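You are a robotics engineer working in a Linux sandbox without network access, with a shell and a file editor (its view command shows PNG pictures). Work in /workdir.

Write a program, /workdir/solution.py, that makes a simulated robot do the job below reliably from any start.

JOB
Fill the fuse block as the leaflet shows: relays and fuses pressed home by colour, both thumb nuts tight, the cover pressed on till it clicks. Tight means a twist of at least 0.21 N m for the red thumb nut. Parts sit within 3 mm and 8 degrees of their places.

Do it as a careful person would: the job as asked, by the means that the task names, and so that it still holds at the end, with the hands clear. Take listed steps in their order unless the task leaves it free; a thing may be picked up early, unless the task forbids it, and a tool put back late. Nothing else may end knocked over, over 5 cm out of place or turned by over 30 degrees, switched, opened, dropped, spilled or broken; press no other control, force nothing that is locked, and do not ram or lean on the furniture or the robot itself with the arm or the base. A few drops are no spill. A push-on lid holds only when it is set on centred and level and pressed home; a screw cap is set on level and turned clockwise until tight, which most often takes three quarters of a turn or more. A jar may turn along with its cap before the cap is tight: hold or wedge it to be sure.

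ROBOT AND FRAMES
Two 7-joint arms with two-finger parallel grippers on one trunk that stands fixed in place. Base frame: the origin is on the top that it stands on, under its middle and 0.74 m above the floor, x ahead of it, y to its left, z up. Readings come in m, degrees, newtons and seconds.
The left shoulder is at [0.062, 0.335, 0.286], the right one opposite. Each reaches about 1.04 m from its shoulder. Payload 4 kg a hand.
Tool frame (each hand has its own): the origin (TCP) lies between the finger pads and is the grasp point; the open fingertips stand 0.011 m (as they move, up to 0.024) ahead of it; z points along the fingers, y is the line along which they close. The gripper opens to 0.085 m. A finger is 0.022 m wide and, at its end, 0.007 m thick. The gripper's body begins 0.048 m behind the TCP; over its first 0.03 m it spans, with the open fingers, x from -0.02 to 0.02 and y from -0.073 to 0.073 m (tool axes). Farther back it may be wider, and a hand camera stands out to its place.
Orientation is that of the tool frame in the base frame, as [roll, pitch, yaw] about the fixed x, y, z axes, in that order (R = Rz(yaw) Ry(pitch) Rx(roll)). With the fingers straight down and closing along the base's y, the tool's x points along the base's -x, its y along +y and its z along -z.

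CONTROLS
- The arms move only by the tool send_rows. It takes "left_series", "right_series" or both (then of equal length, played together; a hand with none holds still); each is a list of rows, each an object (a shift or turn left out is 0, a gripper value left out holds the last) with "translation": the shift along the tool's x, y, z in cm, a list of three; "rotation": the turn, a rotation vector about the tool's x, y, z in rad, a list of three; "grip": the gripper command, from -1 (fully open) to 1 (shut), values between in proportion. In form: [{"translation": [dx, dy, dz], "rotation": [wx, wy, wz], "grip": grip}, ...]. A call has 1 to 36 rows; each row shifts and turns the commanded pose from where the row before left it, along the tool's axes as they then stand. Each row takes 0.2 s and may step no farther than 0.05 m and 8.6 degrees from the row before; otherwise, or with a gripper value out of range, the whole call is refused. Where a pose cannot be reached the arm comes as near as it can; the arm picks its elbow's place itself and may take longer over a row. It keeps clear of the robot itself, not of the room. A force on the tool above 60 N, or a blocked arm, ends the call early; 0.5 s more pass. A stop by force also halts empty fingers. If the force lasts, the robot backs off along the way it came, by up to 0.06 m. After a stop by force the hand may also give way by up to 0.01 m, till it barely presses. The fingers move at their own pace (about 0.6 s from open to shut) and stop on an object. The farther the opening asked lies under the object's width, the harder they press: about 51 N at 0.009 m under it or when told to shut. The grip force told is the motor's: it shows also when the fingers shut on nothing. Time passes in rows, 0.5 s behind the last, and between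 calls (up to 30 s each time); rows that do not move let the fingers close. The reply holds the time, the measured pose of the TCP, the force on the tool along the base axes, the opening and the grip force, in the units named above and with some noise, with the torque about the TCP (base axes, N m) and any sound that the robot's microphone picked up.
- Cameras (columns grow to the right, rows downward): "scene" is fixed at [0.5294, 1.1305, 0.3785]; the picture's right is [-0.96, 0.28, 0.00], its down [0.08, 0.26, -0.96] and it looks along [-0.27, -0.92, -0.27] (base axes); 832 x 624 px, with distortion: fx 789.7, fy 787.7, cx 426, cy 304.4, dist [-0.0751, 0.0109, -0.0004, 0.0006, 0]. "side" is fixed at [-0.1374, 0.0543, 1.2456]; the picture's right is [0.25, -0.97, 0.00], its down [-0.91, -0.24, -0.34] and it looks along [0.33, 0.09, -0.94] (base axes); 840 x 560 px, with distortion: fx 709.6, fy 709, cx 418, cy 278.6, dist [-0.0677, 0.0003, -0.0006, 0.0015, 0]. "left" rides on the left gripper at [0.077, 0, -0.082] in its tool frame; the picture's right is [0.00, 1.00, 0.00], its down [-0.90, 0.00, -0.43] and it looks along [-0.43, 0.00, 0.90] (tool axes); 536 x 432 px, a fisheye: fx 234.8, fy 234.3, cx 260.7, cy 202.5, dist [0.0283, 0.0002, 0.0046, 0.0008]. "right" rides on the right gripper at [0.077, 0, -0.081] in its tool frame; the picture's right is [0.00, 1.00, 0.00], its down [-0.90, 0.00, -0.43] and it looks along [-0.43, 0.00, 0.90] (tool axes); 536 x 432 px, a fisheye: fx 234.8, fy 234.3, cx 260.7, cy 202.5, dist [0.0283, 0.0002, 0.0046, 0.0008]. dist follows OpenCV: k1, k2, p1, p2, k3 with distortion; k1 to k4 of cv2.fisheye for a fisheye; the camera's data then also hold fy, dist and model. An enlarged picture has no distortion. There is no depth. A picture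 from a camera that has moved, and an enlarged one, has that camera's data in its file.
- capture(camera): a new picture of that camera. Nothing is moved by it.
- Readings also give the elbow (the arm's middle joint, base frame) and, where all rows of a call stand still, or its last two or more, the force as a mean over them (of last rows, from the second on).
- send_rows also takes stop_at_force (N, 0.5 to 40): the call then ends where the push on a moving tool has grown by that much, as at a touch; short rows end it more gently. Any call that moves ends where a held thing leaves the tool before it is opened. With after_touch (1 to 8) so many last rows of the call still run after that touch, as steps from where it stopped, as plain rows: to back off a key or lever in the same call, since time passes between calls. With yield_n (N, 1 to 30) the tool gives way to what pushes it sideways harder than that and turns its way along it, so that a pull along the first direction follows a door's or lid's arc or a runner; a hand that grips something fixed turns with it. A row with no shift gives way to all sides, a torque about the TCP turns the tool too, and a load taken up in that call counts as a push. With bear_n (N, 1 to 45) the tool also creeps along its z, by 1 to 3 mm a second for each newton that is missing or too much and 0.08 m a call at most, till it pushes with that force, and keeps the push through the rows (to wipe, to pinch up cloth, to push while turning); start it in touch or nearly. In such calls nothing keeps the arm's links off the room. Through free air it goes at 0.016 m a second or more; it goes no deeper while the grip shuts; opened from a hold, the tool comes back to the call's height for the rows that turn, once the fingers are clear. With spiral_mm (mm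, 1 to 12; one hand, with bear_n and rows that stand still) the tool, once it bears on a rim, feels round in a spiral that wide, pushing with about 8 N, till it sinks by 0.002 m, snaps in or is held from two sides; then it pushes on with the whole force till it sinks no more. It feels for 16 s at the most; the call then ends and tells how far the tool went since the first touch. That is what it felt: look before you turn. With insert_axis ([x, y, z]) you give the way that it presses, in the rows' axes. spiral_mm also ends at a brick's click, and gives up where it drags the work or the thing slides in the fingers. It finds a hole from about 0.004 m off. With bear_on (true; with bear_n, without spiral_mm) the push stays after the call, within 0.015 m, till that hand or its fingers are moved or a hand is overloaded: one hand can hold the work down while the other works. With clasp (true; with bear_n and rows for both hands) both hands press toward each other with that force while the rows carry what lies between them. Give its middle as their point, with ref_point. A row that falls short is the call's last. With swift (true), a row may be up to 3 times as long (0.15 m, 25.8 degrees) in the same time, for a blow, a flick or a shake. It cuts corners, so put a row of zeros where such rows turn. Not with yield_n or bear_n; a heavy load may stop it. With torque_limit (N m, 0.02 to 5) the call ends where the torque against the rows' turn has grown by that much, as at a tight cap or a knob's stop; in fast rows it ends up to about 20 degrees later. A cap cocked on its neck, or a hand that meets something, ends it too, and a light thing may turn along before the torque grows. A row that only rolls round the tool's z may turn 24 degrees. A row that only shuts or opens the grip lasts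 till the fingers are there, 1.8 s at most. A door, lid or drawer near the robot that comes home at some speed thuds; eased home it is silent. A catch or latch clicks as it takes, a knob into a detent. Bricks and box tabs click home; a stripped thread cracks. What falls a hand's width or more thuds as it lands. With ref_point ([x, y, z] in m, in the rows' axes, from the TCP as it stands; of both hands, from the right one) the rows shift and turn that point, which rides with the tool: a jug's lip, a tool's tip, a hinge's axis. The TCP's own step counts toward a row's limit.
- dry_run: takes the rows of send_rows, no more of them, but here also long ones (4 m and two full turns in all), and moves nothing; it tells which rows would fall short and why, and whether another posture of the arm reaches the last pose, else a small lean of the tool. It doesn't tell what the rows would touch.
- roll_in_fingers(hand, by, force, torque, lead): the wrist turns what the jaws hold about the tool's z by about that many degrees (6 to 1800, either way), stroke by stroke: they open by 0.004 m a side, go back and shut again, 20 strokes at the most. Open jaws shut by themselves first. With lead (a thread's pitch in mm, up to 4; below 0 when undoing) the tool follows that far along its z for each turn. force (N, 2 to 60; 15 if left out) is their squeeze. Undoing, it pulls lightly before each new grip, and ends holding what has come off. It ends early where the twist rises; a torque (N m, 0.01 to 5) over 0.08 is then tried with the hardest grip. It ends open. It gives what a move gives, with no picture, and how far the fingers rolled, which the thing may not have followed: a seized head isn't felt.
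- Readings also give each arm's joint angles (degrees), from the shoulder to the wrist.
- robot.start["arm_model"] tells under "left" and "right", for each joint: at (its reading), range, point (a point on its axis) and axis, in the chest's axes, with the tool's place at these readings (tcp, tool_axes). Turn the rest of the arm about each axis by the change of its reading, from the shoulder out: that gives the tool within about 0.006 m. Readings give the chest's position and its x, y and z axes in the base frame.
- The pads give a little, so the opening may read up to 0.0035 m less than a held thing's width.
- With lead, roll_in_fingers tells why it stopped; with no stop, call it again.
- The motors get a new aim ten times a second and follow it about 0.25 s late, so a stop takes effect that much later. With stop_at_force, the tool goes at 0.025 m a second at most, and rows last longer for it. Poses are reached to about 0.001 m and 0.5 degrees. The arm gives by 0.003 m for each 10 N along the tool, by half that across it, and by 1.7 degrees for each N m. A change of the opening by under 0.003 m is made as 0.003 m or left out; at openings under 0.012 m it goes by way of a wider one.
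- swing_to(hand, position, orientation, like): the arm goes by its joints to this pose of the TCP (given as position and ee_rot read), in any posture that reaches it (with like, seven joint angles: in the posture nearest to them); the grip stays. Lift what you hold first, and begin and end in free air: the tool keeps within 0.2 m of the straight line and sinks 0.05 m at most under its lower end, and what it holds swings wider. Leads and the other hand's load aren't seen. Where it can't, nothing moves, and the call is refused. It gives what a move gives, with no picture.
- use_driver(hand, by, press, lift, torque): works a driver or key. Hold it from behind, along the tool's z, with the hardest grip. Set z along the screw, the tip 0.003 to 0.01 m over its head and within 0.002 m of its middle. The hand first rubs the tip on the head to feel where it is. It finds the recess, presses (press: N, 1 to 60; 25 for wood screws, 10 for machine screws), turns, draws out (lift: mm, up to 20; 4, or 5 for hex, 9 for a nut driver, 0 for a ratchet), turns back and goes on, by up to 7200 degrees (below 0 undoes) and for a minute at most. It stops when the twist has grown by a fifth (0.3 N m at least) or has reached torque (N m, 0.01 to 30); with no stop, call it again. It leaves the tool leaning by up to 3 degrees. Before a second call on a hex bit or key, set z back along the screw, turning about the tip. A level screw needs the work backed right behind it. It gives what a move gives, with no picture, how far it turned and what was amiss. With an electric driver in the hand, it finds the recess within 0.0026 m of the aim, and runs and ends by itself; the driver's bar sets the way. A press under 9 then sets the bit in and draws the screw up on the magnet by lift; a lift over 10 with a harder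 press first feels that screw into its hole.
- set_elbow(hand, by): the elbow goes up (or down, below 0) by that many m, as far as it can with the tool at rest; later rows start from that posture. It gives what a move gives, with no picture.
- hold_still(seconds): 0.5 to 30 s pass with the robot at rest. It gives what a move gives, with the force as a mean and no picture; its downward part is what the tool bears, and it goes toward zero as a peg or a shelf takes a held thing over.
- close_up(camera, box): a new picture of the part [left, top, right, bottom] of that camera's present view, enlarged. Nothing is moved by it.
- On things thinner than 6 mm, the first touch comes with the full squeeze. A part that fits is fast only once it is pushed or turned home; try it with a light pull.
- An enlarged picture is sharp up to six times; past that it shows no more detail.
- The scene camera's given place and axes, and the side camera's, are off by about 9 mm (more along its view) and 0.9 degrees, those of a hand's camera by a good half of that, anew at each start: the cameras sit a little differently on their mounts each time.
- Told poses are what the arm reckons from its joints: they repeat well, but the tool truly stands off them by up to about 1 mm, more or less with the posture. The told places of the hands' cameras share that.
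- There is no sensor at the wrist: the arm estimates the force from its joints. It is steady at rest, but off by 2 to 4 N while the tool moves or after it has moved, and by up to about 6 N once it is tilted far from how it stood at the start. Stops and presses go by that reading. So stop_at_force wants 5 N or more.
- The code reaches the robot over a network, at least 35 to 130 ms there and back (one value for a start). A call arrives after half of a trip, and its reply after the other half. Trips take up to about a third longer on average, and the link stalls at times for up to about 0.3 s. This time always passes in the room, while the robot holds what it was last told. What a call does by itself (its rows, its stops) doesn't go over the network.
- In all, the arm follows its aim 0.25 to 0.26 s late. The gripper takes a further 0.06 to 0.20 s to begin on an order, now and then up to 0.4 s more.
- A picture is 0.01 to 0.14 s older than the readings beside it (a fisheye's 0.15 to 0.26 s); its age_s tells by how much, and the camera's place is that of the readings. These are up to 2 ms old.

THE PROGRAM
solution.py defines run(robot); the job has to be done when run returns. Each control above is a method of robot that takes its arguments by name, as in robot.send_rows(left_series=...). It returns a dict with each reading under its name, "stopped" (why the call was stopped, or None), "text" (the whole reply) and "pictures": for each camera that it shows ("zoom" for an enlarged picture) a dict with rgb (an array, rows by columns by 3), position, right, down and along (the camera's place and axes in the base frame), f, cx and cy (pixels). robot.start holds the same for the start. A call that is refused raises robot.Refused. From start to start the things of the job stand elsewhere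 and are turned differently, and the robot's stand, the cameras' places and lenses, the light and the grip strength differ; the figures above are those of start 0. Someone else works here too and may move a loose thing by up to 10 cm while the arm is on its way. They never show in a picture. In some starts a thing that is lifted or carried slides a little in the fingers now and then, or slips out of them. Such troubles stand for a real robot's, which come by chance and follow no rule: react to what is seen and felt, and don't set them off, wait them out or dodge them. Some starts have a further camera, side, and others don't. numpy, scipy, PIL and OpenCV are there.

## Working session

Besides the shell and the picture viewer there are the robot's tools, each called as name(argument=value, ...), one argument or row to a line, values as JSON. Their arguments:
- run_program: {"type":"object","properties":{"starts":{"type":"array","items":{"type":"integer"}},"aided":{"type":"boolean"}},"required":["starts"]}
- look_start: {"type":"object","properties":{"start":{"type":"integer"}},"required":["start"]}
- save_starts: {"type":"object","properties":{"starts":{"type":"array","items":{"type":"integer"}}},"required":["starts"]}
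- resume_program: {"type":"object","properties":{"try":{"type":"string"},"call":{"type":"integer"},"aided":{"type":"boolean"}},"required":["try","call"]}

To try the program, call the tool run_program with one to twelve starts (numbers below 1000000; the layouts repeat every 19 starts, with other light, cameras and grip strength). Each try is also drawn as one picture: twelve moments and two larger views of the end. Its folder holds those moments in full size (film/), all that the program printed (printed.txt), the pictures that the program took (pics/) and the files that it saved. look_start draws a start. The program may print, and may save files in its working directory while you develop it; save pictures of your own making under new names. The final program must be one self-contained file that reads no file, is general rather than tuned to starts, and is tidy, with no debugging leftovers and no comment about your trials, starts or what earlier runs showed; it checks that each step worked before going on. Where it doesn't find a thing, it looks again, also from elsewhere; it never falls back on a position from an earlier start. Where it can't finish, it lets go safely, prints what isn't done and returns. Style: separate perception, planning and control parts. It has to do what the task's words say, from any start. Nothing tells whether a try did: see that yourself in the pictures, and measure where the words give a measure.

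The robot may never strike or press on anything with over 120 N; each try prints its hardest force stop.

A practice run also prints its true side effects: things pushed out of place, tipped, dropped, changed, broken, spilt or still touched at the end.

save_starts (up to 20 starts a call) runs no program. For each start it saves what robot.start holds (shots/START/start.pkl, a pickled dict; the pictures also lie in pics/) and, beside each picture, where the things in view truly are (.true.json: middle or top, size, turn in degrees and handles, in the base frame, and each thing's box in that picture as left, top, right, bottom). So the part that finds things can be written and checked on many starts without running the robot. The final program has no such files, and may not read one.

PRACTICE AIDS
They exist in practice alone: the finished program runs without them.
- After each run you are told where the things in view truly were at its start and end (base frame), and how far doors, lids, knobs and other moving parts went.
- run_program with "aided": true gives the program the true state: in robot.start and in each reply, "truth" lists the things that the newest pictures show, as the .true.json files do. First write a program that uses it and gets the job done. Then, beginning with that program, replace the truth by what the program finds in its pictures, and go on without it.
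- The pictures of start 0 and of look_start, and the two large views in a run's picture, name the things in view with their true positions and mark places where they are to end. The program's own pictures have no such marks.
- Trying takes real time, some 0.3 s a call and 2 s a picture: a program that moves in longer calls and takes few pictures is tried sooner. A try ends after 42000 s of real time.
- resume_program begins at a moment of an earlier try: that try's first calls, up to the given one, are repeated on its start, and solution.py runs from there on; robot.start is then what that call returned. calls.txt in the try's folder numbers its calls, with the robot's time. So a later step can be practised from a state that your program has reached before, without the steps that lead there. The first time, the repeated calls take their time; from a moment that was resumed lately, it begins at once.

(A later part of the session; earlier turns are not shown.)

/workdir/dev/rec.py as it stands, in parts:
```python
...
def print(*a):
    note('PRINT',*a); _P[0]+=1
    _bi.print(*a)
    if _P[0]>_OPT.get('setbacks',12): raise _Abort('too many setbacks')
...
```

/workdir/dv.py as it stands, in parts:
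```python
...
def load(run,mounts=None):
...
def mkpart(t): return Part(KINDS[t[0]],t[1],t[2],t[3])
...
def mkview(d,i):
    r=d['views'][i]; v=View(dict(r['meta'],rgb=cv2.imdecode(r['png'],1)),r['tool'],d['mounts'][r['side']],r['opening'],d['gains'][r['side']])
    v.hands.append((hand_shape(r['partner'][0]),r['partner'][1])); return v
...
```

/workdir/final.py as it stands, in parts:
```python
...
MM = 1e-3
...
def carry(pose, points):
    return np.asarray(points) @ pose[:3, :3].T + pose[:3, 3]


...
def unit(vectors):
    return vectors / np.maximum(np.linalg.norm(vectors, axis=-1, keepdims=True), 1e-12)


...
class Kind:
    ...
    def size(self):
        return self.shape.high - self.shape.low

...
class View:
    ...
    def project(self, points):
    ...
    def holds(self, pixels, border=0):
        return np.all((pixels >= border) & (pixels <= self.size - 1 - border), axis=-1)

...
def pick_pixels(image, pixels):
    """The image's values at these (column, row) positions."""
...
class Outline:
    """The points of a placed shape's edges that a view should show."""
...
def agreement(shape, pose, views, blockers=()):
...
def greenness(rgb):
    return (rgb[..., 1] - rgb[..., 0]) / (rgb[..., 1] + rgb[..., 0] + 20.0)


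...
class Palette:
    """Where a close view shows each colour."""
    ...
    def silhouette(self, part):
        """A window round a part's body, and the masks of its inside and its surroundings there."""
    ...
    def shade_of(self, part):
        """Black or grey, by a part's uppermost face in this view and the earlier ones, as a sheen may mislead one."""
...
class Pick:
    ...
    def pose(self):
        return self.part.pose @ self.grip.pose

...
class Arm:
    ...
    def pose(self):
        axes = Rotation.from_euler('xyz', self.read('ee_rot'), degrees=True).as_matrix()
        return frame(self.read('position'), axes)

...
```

```bash
cd /workdir && cat dv.py | head -80; cat dev/rec.py; ls runs | wc -l; du -sh runs; ./py - <<E
from dv import *
d=pickle.load(open('runs/051_start185/rec.pkl','rb'))
V=d['views']
for i in (62,65,68):
    r=V[i]; T=r['truth']; T=T['things'] if isinstance(T,dict) else T
    print(r['tag'],[ (t['name'],t.get('centre')) for t in T if 'relay' in t['name']])
    print([p[:2] for p in r['state']['loose'] if p[0]=='relay'])
E
```

```text
import pickle,glob,json,numpy as np,cv2
from lib import *
np.set_printoptions(precision=2,suppress=True,linewidth=170)
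def load(run,mounts=None):
    d=pickle.load(open(sorted(glob.glob(f'runs/{run}/rec.pkl'))[-1],'rb')); out=[]
    mounts=mounts or d.get('mounts') or {}
    for r in d['views']:
        v=View(dict(r['meta'],rgb=cv2.imdecode(r['png'],1)),r['tool'],mounts.get(r['side'],NOMINAL_MOUNT),r['opening']); v.tag=r['tag']; v.side=r['side']; v.load=r.get('load'); v.t=r.get('t'); out.append(v)
        if 'partner' in r: v.hands.append((hand_shape(r['partner'][0]),r['partner'][1]))
    for side in('left','right'):
        W=[v for v in out if v.side==side and v.tag=='wide']
        g=d.get('gains',{}).get(side, white_balance(W) if W else np.ones(3))
        for v in out:
            if v.side==side: v.gains=g
    return out,d
def sheet(ims,cols,out,size=None,labels=None):
    ims=[np.clip(np.nan_to_num(i),0,255).astype(np.uint8) for i in ims]; ims=[np.dstack([i]*3) if i.ndim==2 else i for i in ims]
    if size: ims=[cv2.resize(i,None,fx=size/max(i.shape),fy=size/max(i.shape),interpolation=cv2.INTER_AREA) for i in ims]
    h=max(i.shape[0] for i in ims); w=max(i.shape[1] for i in ims); M=np.zeros((-(-len(ims)//cols)*h,cols*w,3),np.uint8)
    for k,i in enumerate(ims):
        y,x=k//cols*h,k%cols*w; M[y:y+i.shape[0],x:x+i.shape[1]]=i
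        cv2.putText(M,str(labels[k] if labels else k),(x+3,y+13),0,0.42,(255,255,0),1,cv2.LINE_AA)
    cv2.imwrite(out,M[...,::-1])
def truth(start):
    th={}
    for f in sorted(glob.glob(f'shots/{start%19}/pics/*.true.json')):
        for t in json.load(open(f))['things']: th[(t['name'],tuple(t['centre']))]=t
    return list(th.values())
def draw(v,bodies,im=None,blockers=(),col=(255,0,255),up=1):
    im=(cv2.resize(v.rgb,None,fx=up,fy=up,interpolation=cv2.INTER_CUBIC) if im is None else im).copy()
    for shape,pose in bodies:
        o=Outline(shape,pose,v,blockers)
        for u,n,r in zip((o.pixels+0.5)*up-0.5,o.normals,o.body_rim):
            t=np.array([-n[1],n[0]])*1.5
            cv2.line(im,tuple(((u-t)*16).astype(int)),tuple(((u+t)*16).astype(int)),col if r else (0,255,255),1,cv2.LINE_AA,4)
    return im
X14=np.load('/workdir/cal14.npy'); M14=NOMINAL_MOUNT@twist(X14[:6]/1000); B14=shift(X14[6]/1000,X14[7]/1000)@turn('z',X14[8])
def old7(): 
    out=[]
    for n,z,(p,R),w in pickle.load(open('runs/007_start14/views.pkl','rb')):
        v=View(z,frame(p,R),M14,w if np.isscalar(w) else 0.085); v.tag=n; out.append(v)
    return out
KINDS={k.name:k for k in LOOSE_KINDS+(COVER,)}
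def mkpart(t): return Part(KINDS[t[0]],t[1],t[2],t[3])
def showrun(run,ids,out='/tmp/v.png',cols=4,size=380,overlay=True):
    d=pickle.load(open(sorted(glob.glob(f'runs/{run}*/rec.pkl'))[-1],'rb')); ims=[]; lab=[]
    for i in ids:
        r=d['views'][i]; v=mkview(d,i)
        st=(d['views'][i+1]['state'] if overlay=='after' and i+1<len(d['views']) else r['state'])
        bodies=[mkpart(p).body for p in st['loose']+list(st['fitted'].values())]
        for side,(p,w) in st['loads'].items():
            q=mkpart(p); bodies.append((q.kind.shape,(r['tool'] if side==r['side'] else r['partner'][1])@q.pose))
        im=cv2.resize(v.rgb,None,fx=size/536,fy=size/536,interpolation=cv2.INTER_AREA)
        ims.append(draw(v,bodies,im=im,up=size/536) if overlay else im); lab.append(f"{i} {r['side'][0]} {r['tag'][-30:]}")
    sheet(ims,cols,out,labels=lab); return d
def mkview(d,i):
    r=d['views'][i]; v=View(dict(r['meta'],rgb=cv2.imdecode(r['png'],1)),r['tool'],d['mounts'][r['side']],r['opening'],d['gains'][r['side']])
    v.hands.append((hand_shape(r['partner'][0]),r['partner'][1])); return v
def mkscene(d,i):
    st=d['views'][i]['state']; fx=[]
    for k,(b,p) in enumerate(st['fixtures']):
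        fx.append(([TRUNK,ARM_BASE,ARM_BASE,LEAFLET,WALL][k] if b is None else Shape([box(*(b[1]-b[0])[:2]/MM,b[0][2]/MM,b[1][2]/MM)],10),p))
    return Scene(fx,st['block'],st['tray'],[mkpart(p) for p in st['loose']],{SEATS[k]:mkpart(p) for k,p in st['fitted'].items()})
def pads(opening,th=6.5,dg=0.0):
    gap=opening/2/MM+dg; tip=tip_reach(opening)/MM; out=[]
    arc=[(7+4*np.sin(a),tip-4+4*np.cos(a)) for a in np.radians([90,60,30,0])]
    outline=[(11,tip-37.5)]+arc+[(-x,z) for x,z in arc[::-1]]+[(-11,tip-37.5)]
    for side in (turn('z',0),turn('z',180)):
        out.append(Solid(outline,-gap-th,-gap,place=side@turn('x',90)))
    return Shape(out,1.0)
import pickle as _pk, time as _tm, traceback as _tb, sys as _sys, builtins as _bi, glob as _gl
_REC=[]; _LOG=open('log.txt','w'); _J=[None]; _N=[0]; _SN={}; _P=[0]; _TR=[None]; _T0=_tm.time()
np.set_printoptions(precision=3,suppress=True,linewidth=200)
class _Abort(Exception): pass
def note(*a):
    if a==('TRACE',''): return
    t=_J[0].link.reading['t'] if _J[0] else 0
    _LOG.write(f'#{_N[0]} t{t:.0f} v{len(_REC)} '+' '.join(str(x.round(1) if isinstance(x,np.ndarray) and np.abs(x).max()>0.0 and a[0] in('measure_load',) else x) for x in a).replace('\n',' | ')+'\n'); _LOG.flush()
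def print(*a):
    note('PRINT',*a); _P[0]+=1
    _bi.print(*a)
    if _P[0]>_OPT.get('setbacks',12): raise _Abort('too many setbacks')
def _stack(): return [f.name for f in _tb.extract_stack()][-12:-2]
def _pt(p): return (p.kind.name,p.colour,p.pose.copy(),p.quality)
def _state():
    sc=_J[0].scene
    return dict(block=sc.block,tray=sc.tray,fixtures=[(None,p) if s in(TRUNK,ARM_BASE,LEAFLET,WALL) else ((s.low,s.high),p) for s,p in sc.fixtures],loose=[_pt(p) for p in sc.loose],fitted={SEATS.index(s):_pt(p) for s,p in sc.fitted.items()},
      loads={a.side:(_pt(a.load),a.load_width) for a in _J[0].arms if a.load})
_KEEP=('overview','calibrate','locate','search','approach','take_up','hand_over','take_over','inspect','set_down','line_up','look_at','check_tray','find_cover')
class _Spy:
    def __init__(s,r,start): s._r=r; s.start=start; s.Refused=r.Refused
    def __getattr__(s,n):
        def f(**k):
            _N[0]+=1; r=getattr(s._r,n)(**k)
            if r.get('pictures') and 'truth' in r: _TR[0]=r['truth']
            return r
        return f
_view_of=Arm.view_of
def _rec_view_of(self,pic):
    v=_view_of(self,pic)
    if pic is not self.link.robot.start['pictures'][self.side]:
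        meta={k:x for k,x in pic.items() if k!='rgb'}; st=_stack()
        _REC.append(dict(tag='wide' if 'overview' in st else '/'.join(n for n in st if n in _KEEP),meta=meta,png=cv2.imencode('.jpg',pic['rgb'],[cv2.IMWRITE_JPEG_QUALITY,98,cv2.IMWRITE_JPEG_SAMPLING_FACTOR,cv2.IMWRITE_JPEG_SAMPLING_FACTOR_444])[1],tool=self.pose,opening=self.opening,side=self.side,joints=self.joints,t=self.link.reading['t'],
            partner=(self.partner.opening,self.partner.pose),state=_state(),truth=_TR[0]))
    return v
Arm.view_of=_rec_view_of
def _err(part,axes=np.eye(3)):
    T=_TR[0]
    if not T or part.kind in(NUT,COVER): return ''
    T=T['things'] if isinstance(T,dict) else T
    c=carry(part.pose,np.mean(part.kind.shape.bounds,0)); T=[t for t in T if 'centre' in t]
    if not T: return ''
    t=min(T,key=lambda t:np.linalg.norm(c-t['centre']))
    return 'err %s tilt %s/%.0f'%(((c-t['centre'])@axes/MM).round(1),t.get('tilt'),np.degrees(np.arccos(np.clip(part.pose[2,2],-1,1))))
_act=Link.act
def _rec_act(self,control,**k):
    try: r=_act(self,control,**k)
    except Refusal as e: note('    REFUSED',k.get('hand'),np.round(k.get('position',0),3),np.round(k.get('like',0)),str(e)[:300]); raise
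    extra=[l for l in r['text'].split('\n') if l.strip() and not re.match(r'(t:|left_|right_|chest|(left|right) joints allow|stops so far|hardest press)',l)]
    if extra or 'bear_n' in k:
        side=k.get('hand') or ('left' if 'left_series' in k else 'right')
        note('   ',control,side,*[f'{a}={b}' for a,b in k.items() if a in('bear_n','spiral_mm','stop_at_force')],'F',r[side+'_force'],'w',r[side+'_opening'],*extra)
    if r['t']>_OPT.get('tmax',3500): _OPT['tmax']=1e9; raise _Abort('too long')
    return r
Link.act=_rec_act
def _wrap(cls,name,show):
    f=getattr(cls,name)
    def _w(self,*a,**k):
        t0=_tm.process_time(); r=f(self,*a,**k); s=show(r,self,*a)
        if s: note(name,s,'cpu %.1f'%(_tm.process_time()-t0) if _tm.process_time()-t0>2 else '')
        return r
    setattr(cls,name,_w)
_wrap(Planner,'pick_for',lambda p,_,seat:p and f'== {seat}: {p.arm.side} {p.purpose} at {p.part.middle} q{p.part.quality:.2f} up {p.part.pose[2,2]:.2f} lean {np.degrees(np.arccos(min(1,-p.pose[2,2]))):.0f} gripcost {p.grip.cost:.1f}')
_wrap(Planner,'resting_place',lambda p,*a:f'{p.part.middle}')
_wrap(Surveyor,'calibrate',lambda ok,s:f'{ok} '+' '.join(str(a.block[:2,3]/MM)+' %.2f'%heading_of(a.block) for a in s.arms if ok))
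_wrap(Surveyor,'begin',lambda _,s:f'wall {s.scene.fixtures[4][1][0,3]:.3f} {len(s.scene.loose)} {[(k.name,c) for k,c in s.scene.lacking()]}')
_ml=measure_load
def measure_load(arm,*a):
    r=_ml(arm,*a); e=_err(arm.load_in_place,arm.pose[:3,:3])
    if e: note('      held',e)
    return r
_fill=Job.fill
def _rec_fill(self,seat):
    i=SEATS.index(seat)
    if i>_OPT.get('until',99): raise _Abort('until')
    _SN[_N[0]]=dict(seat=i,state=_state(),aims={a.side:a.aim for a in self.arms},busy=self.link.busy.side)
    note('snapshot seat',i,'real %.0f'%(_tm.time()-_T0))
    return _fill(self,seat)
Job.fill=_rec_fill
def _restore(J,d,call):
    K={k.name:k for k in LOOSE_KINDS+(COVER,)}; mk=lambda t:Part(K[t[0]],t[1],t[2],t[3]); sn=d['snaps'].get(call) or dict(state=d['_st'],aims={a.side:a.pose for a in J.arms},busy='left',seat=0); st=sn['state']; sc=J.scene
    sc.fixtures=[([TRUNK,ARM_BASE,ARM_BASE,LEAFLET,WALL][k] if b is None else Shape([box(*(b[1]-b[0])[:2]/MM,b[0][2]/MM,b[1][2]/MM)],10),p) for k,(b,p) in enumerate(st['fixtures'])]
    sc.block,sc.tray,sc.loose,sc.fitted=st['block'],st['tray'],[mk(p) for p in st['loose']],{SEATS[k]:mk(p) for k,p in st['fitted'].items()}
    sc.bench=Overhead.__new__(Overhead); sc.bench.bench=sc.bench.seen=d['bench']
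    if not any(s is WALL for s,_ in sc.fixtures): sc.fixtures.insert(4,(WALL,spot_wall(sc.bench)))
    for a in J.arms:
        a.mount,a.block,a.gains,a.aim=d['mounts'][a.side],d['blocks'][a.side],d['gains'][a.side],sn['aims'][a.side]
        if a.side in st['loads']: a.load,a.load_width=mk(st['loads'][a.side][0]),st['loads'][a.side][1]
        if a.side==sn['busy']: J.link.busy=a
    if 'recal' in _OPT:
        for a in J.arms: a.mount,a.block=_pk.load(open('/tmp/newcal.pkl','rb'))['015_start21',a.side]
    J.surveyor.begin=lambda:None
    f=J.fill; J.fill=lambda seat:f(seat) if SEATS.index(seat)>=sn['seat'] else None
    _N[0]=call
def run(robot):
    start=robot.start; d=None
    if 'resume' in _OPT:
        d=_pk.load(open(_gl.glob('/workdir/runs/%s*/rec.pkl'%_OPT['resume'][0])[0],'rb'))
        if len(_OPT['resume'])>2: d['_st']=d['views'][_OPT['resume'][2]]['state']
        del d['views']
        start={**d['start'],**{k:v for k,v in start.items() if k!='pictures'},'arm_model':d['start']['arm_model']}
    J=_J[0]=Job(_Spy(robot,start))
    if d: _restore(J,d,_OPT['resume'][1])
    try: (globals().get('_test') or Job.do)(J)
    except _Abort as e: note('ABORT',e); _bi.print('ABORT',e)
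    except Exception: note('CRASH',_tb.format_exc()); _bi.print(_tb.format_exc()[-900:])
    finally:
        note('END real %.0f cpu %.0f'%(_tm.time()-_T0,_tm.process_time()))
        _pk.dump(dict(views=_REC,mounts={a.side:a.mount for a in J.arms},blocks={a.side:a.block for a in J.arms},gains={a.side:a.gains for a in J.arms},end=_state(),snaps=_SN,
            bench=J.scene.bench.bench if J.scene.bench else None,start={k:v for k,v in start.items() if k!='truth'}),open('rec.pkl','wb'))
140
8.2G	runs
approach [('black plug-in relay', [0.359, 0.336, 0.055]), ('grey plug-in relay', [0.476, -0.036, 0.014]), ('green plug-in relay', [0.359, 0.24, 0.055]), ('black plug-in relay', [0.359, 0.192, 0.055]), ('grey plug-in relay', [0.359, 0.288, 0.055])]
[('relay', 'grey')]
approach [('black plug-in relay', [0.359, 0.336, 0.055]), ('grey plug-in relay', [0.476, -0.036, 0.014]), ('green plug-in relay', [0.359, 0.24, 0.055]), ('black plug-in relay', [0.359, 0.192, 0.055]), ('grey plug-in relay', [0.359, 0.288, 0.055])]
[('relay', 'grey')]
approach [('black plug-in relay', [0.359, 0.336, 0.055]), ('grey plug-in relay', [0.476, -0.036, 0.014]), ('green plug-in relay', [0.359, 0.24, 0.055]), ('black plug-in relay', [0.359, 0.192, 0.055]), ('grey plug-in relay', [0.359, 0.288, 0.055])]
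[('relay', 'grey')]
```

```bash
cd /workdir && cat src/70_survey.py src/39_scene.py
```

```text
# ======================================================================================
# Control: moving about and looking
# ======================================================================================

class Mover:
    """Takes the arms to their stances, and the idle one out of the way."""

    def __init__(self, arms, scene):
        self.arms, self.router = arms, Router(scene)

    def go(self, goal, alone=True):
        """Swing to a stance; the other arm makes way where it has to, unless it has to stay."""
        if goal is None:
            raise Setback('a pose is out of reach')
        if goal.travel < 0.5 or self.travel(goal, 5 if alone else 40):
            return
        for making_way in ([goal.arm.partner], [goal.arm, goal.arm.partner]) if alone else ():
            for arm in making_way:
                self.park(arm)
            if self.travel(goal, 40):
                return
        goal.arm.barred.append(goal.joints)
        raise Setback(f'the {goal.arm.side} arm finds no free way')

    def travel(self, goal, detours):
        """Tells whether the arm got to its goal, by one of the first so many ways."""
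        for refusals in range(1 + detours // 15):
            route = next(itertools.islice(self.router.routes(goal, detours), refusals, None), None)
            if route is None:
                break
            with contextlib.suppress(Refusal):
                for leg in route:
                    goal.arm.swing(leg)
                return True
        return False

    def park(self, arm):
        if arm.home.travel > 10:
            self.travel(arm.home, 40)

    def look(self, target, distance, width, arms=None, cost=None):
        """A close view of the target by one of the arms whose hands are empty."""
        arms = arms or [arm for arm in self.arms if not arm.load]
        for option in itertools.islice(self.router.viewpoints(arms, target, distance, cost), 4):
            try:
                self.go(option)
            except Setback:
                continue
            option.arm.settle()
            return option.arm.close_view(target, width)
        raise Setback(f'no camera gets a view of {np.round(target, 2)}')


class Surveyor:
    """Keeps the scene up to date by looking."""
    TILE = 0.19
    UNSEEN = (Shape([box(900, 2200, 0, 230, 600)], 50), UPRIGHT)    # all that may stand on the bench

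    def __init__(self, arms, scene, mover):
        self.arms, self.scene, self.mover = arms, scene, mover
        self.feet = list(scene.fixtures)
        self.distances = itertools.cycle((0.35, 0.42, 0.3))
        self.wide_views = {}    # each arm's newest ones
        self.in_doubt = False   # whether the tray may have been moved

    def begin(self):
        """Find the block, how each camera sits on its hand, and then all else."""
        scene = self.scene
        scene.fixtures, scene.loose = [*self.feet, self.UNSEEN], []
        views = self.overview()
        for block, _ in spot_block(views):
            self.map_out(views, block)
            if self.calibrate():
                self.map_out(views, scene.block)
                self.find_tray(views)
                self.find_cover(views)
                small_parts_known = lambda: all(kind is COVER for kind, _ in scene.lacking())
                return self.search(between(scene.tray, scene.block, 0.25)[:3, 3], small_parts_known)
        raise Setback('the fuse block is not to be seen')

    def overview(self):
        """Wide views of the whole bench through the open jaws, each time from a little elsewhere."""
        ahead = next(self.distances)
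        for arm in self.arms[::-1]:
            self.wide_views[arm] = own = []
            arm.grip(arm.WIDE_OPEN)
            for side in (0.6, 0.36, 0.12):
                self.mover.go(stance(arm, downward([ahead, side * arm.outward, 0.42], 0)))
                arm.settle()
                own.append(arm.wide_view())
            arm.gains = white_balance(own)
            for view in own:
                view.gains = arm.gains
        return [view for own in self.wide_views.values() for view in own]

    def map_out(self, views, block):
        """Place the bench and the large things on it, given where the block is."""
        scene = self.scene
        scene.bench, scene.fixtures, scene.block, scene.tray = Overhead(views, 0.0), list(self.feet), block, None
        scene.tray = spot_tray(views, scene.bodies())[0][0]
        scene.fixtures.append((LEAFLET, spot_leaflet(views, scene.bodies())[0][0]))
        scene.fixtures += [(WALL, spot_wall(scene.bench)), *spot_clutter(views, scene.bodies())]

    def calibrate(self):
        """Learn from the block's slots just where it is and how the cameras sit; tells whether they were there."""
        cameras = list(itertools.takewhile(bool, map(self.sight_slots, self.arms)))
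        poses = len(cameras) == len(self.arms) and calibrate(cameras, self.scene.block)
        if poses:
            for arm, (mount, block) in zip(self.arms, poses):
                arm.mount, arm.block = mount, block
                for view in self.wide_views[arm]:
                    view.camera = view.tool @ mount
            self.scene.block = between(*(arm.block for arm in self.arms), 0.5)
        return bool(poses)

    def sight_slots(self, arm):
        """Four views of the block from different sides, with their slots; None if these are not there."""
        sightings, tools = [], []
        for along in itertools.cycle((-0.06, 0.035)):
            target = carry(self.scene.block, [along, -0.045, SLOT_LEVEL])
            view = self.mover.look(target, 0.21, 0.25, [arm], unlike(tools))
            slots, pixels = match_slots(view, self.scene.block, 60 * MM, 7)
            tools.append(view.tool)
            if len(slots) >= 18:
                sightings.append((view, slots, pixels))
            if len(sightings) == 4:
                return sightings
            if len(tools) - len(sightings) > 2:
                return None

    def locate(self, shape, pose, width):
        """A large thing's pose from a close look at where it seems to be, and that view; or no pose."""
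        view = self.mover.look(carry(pose, shape.middle), 0.3, width)
        pose = fit_pose(shape, pose, [view], (10, 10, 0.3, 0.2, 0.2, 5), reaches=(10, 6, 3, 2, 1))
        return pose if agreement(shape, pose, [view]).quality > 0.55 else None, view

    def find_tray(self, views):
        self.scene.tray, last = None, self.scene.tray
        candidates = spot_tray(views, self.scene.bodies(loose=False))
        for self.scene.tray, _ in candidates:
            pose, view = self.locate(TRAY, self.scene.tray, 0.33)
            if pose is not None:
                self.scene.tray = pose
                return self.take_in(view)
        self.scene.tray = candidates[0][0]

    def find_cover(self, views):
        self.scene.loose = [part for part in self.scene.loose if part.kind is not COVER]
        for guess, _ in spot_cover(views, self.scene.bodies(loose=False)):
            pose, view = self.locate(COVER.shape, guess, 0.36)
            if pose is not None:
                return self.scene.loose.append(Part(COVER, 'black', pose, 1.0, [view]))

    def check_tray(self):
        """Look whether the tray still stands where it did; if not, find it and its parts anew."""
        last = self.scene.tray
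        pose, _ = self.locate(TRAY, last, 0.33)
        if pose is None or gap_between(pose, last)[0] > 4 * MM:
            self.scene.loose = [part for part in self.scene.loose if room([part.body], [(TRAY, last)]) > 2 * MM]
            self.find_tray(self.overview())

    def find(self, seat, near):
        """Tells whether a part for the seat is known, after looking for any of its sort that have gone missing."""
        def all_known():
            return not self.scene.lacking()[seat.kind, seat.colour]

        if self.in_doubt or not all_known():
            self.in_doubt = False
            self.check_tray()
        if seat.kind is not COVER:
            self.search(near, all_known, thorough=seat.colour in NEUTRAL)
        elif not all_known():
            self.find_cover(self.overview())
        return bool(self.scene.loose_for(seat))

    def look_again(self, part):
        """Check on a loose part from another side than it was last seen from."""
        cost = unlike([view.tool for view in part.views])
        self.take_in(self.mover.look(part.middle, 0.2, max(0.15, 3 * part.kind.shape.radius), cost=cost), part)

    def take_in(self, view, wanted=None, thorough=False):
        """Drop the parts that a close view shows to be gone, check the colours of the others and add the new ones."""
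        scene = self.scene
        scene.loose = [part for part in scene.loose if refit(part, view, scene, part is wanted) is not False]
        finder = PartFinder(view, scene, [*scene.loose, *scene.fitted.values()])
        for part in scene.loose:
            if view in part.views and part.kind is not COVER:
                part.colour = finder.palette.colour_of(part) or part.colour
        scene.loose += finder.search(thorough)

    def search(self, centre, enough, thorough=False):
        """Look the bench over, outwards from a point and in ever wider rounds, until enough is found.

        A thorough search minds black and grey things on the block from the first round on.
        """
        looked = []
        for radius, offset in itertools.product((0.42, 0.8), (0, 0.5)):
            grid = centre[:2] + self.TILE * (np.argwhere(np.ones((9, 9))) - 4 + offset)
            tiles = [tile for tile in np.maximum(grid[grid[:, 0] > -0.07], [0.08, -np.inf])
                     if np.linalg.norm(tile - centre[:2]) < radius and self.scene.bench.near(tile) and tuple(tile) not in looked]
            last = centre[:2]
            while tiles and not enough():
                last = tiles.pop(np.argmin([np.linalg.norm(tile - last) + np.linalg.norm(tile - centre[:2]) for tile in tiles]))
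                looked.append(tuple(last))
                with contextlib.suppress(Setback):
                    self.take_in(self.mover.look(np.r_[last, 0.01], 0.35, 0.26), thorough=thorough or offset > 0)


def unlike(tools):
    """A cost for views with the hand turned as it was before."""
    return lambda pose, sight: sum(12 * max(0, 1 - gap_between(pose, tool)[1] / 80) for tool in tools)
# ======================================================================================
# Perception: what is known to be where
# ======================================================================================

@dataclass
class Scene:
    fixtures: list                                  # the robot's own feet, the leaflet and clutter
    block: np.ndarray = None
    tray: np.ndarray = None
    loose: list = field(default_factory=list)       # the cover too
    fitted: dict = field(default_factory=dict)      # parts by their seats
    bench: Overhead = None

    def bodies(self, without=None, loose=True):
        large = [(shape, pose) for shape, pose in ((BLOCK, self.block), (TRAY, self.tray)) if pose is not None]
        parts = [*self.fitted.values(), *(self.loose if loose else ())]
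        return self.fixtures + large + [part.body for part in parts if part is not without]

    def loose_for(self, seat):
        """The loose parts that belong in a seat. One that has come to lie on the block goes before the others."""
        parts = [part for part in self.loose if part.kind is seat.kind and part.colour == seat.colour]
        return [part for part in parts if self.on_block(part)][:1] or parts

    def on_block(self, part):
        return part.middle[2] > 35 * MM and room([part.body], [(BLOCK, self.block)]) < 10 * MM

    def on_stud(self, part, seat):
        """Whether a nut stands on a seat's stud, so that its thread may have taken."""
        offset = (part.pose - self.block @ seat.pose)[:3, 3]
        return part.kind is NUT and part.pose[2, 2] > 0.9 and np.linalg.norm(offset[:2]) < 4 * MM and offset[2] < NUT.engage

    def lacking(self):
        """The kinds and colours of which fewer parts are known than the empty seats need."""
        needed = Counter((seat.kind, seat.colour) for seat in SEATS if seat not in self.fitted)
        return needed - Counter((part.kind, part.colour) for part in self.loose)

    def is_wedged(self, part):
        """Whether a part stands on its pins in the tray where this has no place for them."""
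        local = invert(self.tray) @ part.pose
        return (part.kind in SOCKETS and local[2, 2] > 0.9 and TRAY.distances(carry(local, part.kind.shape.corners)).min() < 2 * MM
                and all(np.linalg.norm((place - local)[:2, 3]) > 5 * MM for _, place in TRAY_PLACES))

    def free_spots(self, radius):
        """Places on the bare bench with room around a thing of that radius, the most central first."""
        space = self.bench.clearances(self.bodies(), bench_edge=True)
        cells = np.argwhere(space[::12, ::12] > radius + 25 * MM) * 12
        spots = self.bench.place(cells)
        return spots[np.argsort(np.linalg.norm(spots - [0.3, 0], axis=1) - np.minimum(space[tuple(cells.T)], radius + 0.05))]
```

```bash
cd /workdir && cat > dev/shades.py <<'E'
from dv import *
import sys
rows=[]
runs=sorted(r for p in ('037','038','041','048','050','051') for r in glob.glob(f'runs/{p}_start*'))[int(sys.argv[1])::2]
for run in runs:
    try: d=pickle.load(open(run+'/rec.pkl','rb'))
    except Exception as e: print(run,e); continue
    V=d['views']
    for i,r in enumerate(V[:-1]):
        if r['tag'] in('wide',) or not r['tag'].endswith(('search','approach','locate','set_down','take_up')) or not r['truth']: continue
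        T=r['truth']; T=T['things'] if isinstance(T,dict) else T; T=[t for t in T if 'centre' in t]
        parts=[mkpart(p) for p in V[i+1]['state']['loose']+ (r['state']['loose'] if r['tag'].endswith('take_up') else []) if p[0]=='relay']
        if not parts or not T: continue
        v=mkview(d,i); P=None; done=set()
        for p in parts:
            if not v.holds(v.project(carry(p.pose,p.kind.shape.body_corners)),5).all(): continue
            t=min(T,key=lambda t:np.linalg.norm(p.middle-t['centre']))
            if np.linalg.norm(p.middle-t['centre'])>0.012 or 'relay' not in t['name'] or 'green' in t['name'] or tuple(t['centre']) in done: continue
            if Outline(p.kind.shape,p.pose,v,[*v.hands]).in_sight<0.6 or agreement(p.kind.shape,p.pose,[v],v.hands).quality<0.5: continue
            done.add(tuple(t['centre']))
            P=P or Palette(v); p.tones=[]; said=P.shade_of(p)
            faces=[]
            for axis in range(3):
                for s in (-1,1):
                    n=p.pose[:3,axis]*s; c=n@unit(v.eye-p.middle)
                    if c<0.2: continue
                    face=p.kind.shape.middle+np.insert((np.argwhere(np.ones((11,11)))-5)*2*MM,axis,s*p.kind.size[axis]/2,axis=1)
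                    px=pick_pixels(P.value,v.project(carry(p.pose,face)))
                    faces.append((axis,s,n,c,np.percentile(px,[10,35,50,65,90,97])))
            w,inside,_=P.silhouette(p)
            rows.append(dict(run=run[5:],i=i,side=r['side'],tag=r['tag'].split('/')[-1],true=t['name'].split()[0],said=said,state=p.colour,tone=p.tones[0],up=p.pose[2,2],bench=P.bench_value,faces=faces,
               green=(greenness(P.image)>0.06).mean(),centre=tuple(t['centre']),sight=unit(v.eye-p.middle),dist=np.linalg.norm(v.eye-p.middle),crop=cv2.resize(v.rgb[w],(64,64),interpolation=cv2.INTER_AREA)))
    del d,V
pickle.dump(rows,open(f'/tmp/sh{sys.argv[1]}.pkl','wb')); print(len(rows))
E
(./py dev/shades.py 0 & ./py dev/shades.py 1; wait) 2>&1 | tail
```

```text
637
633
```

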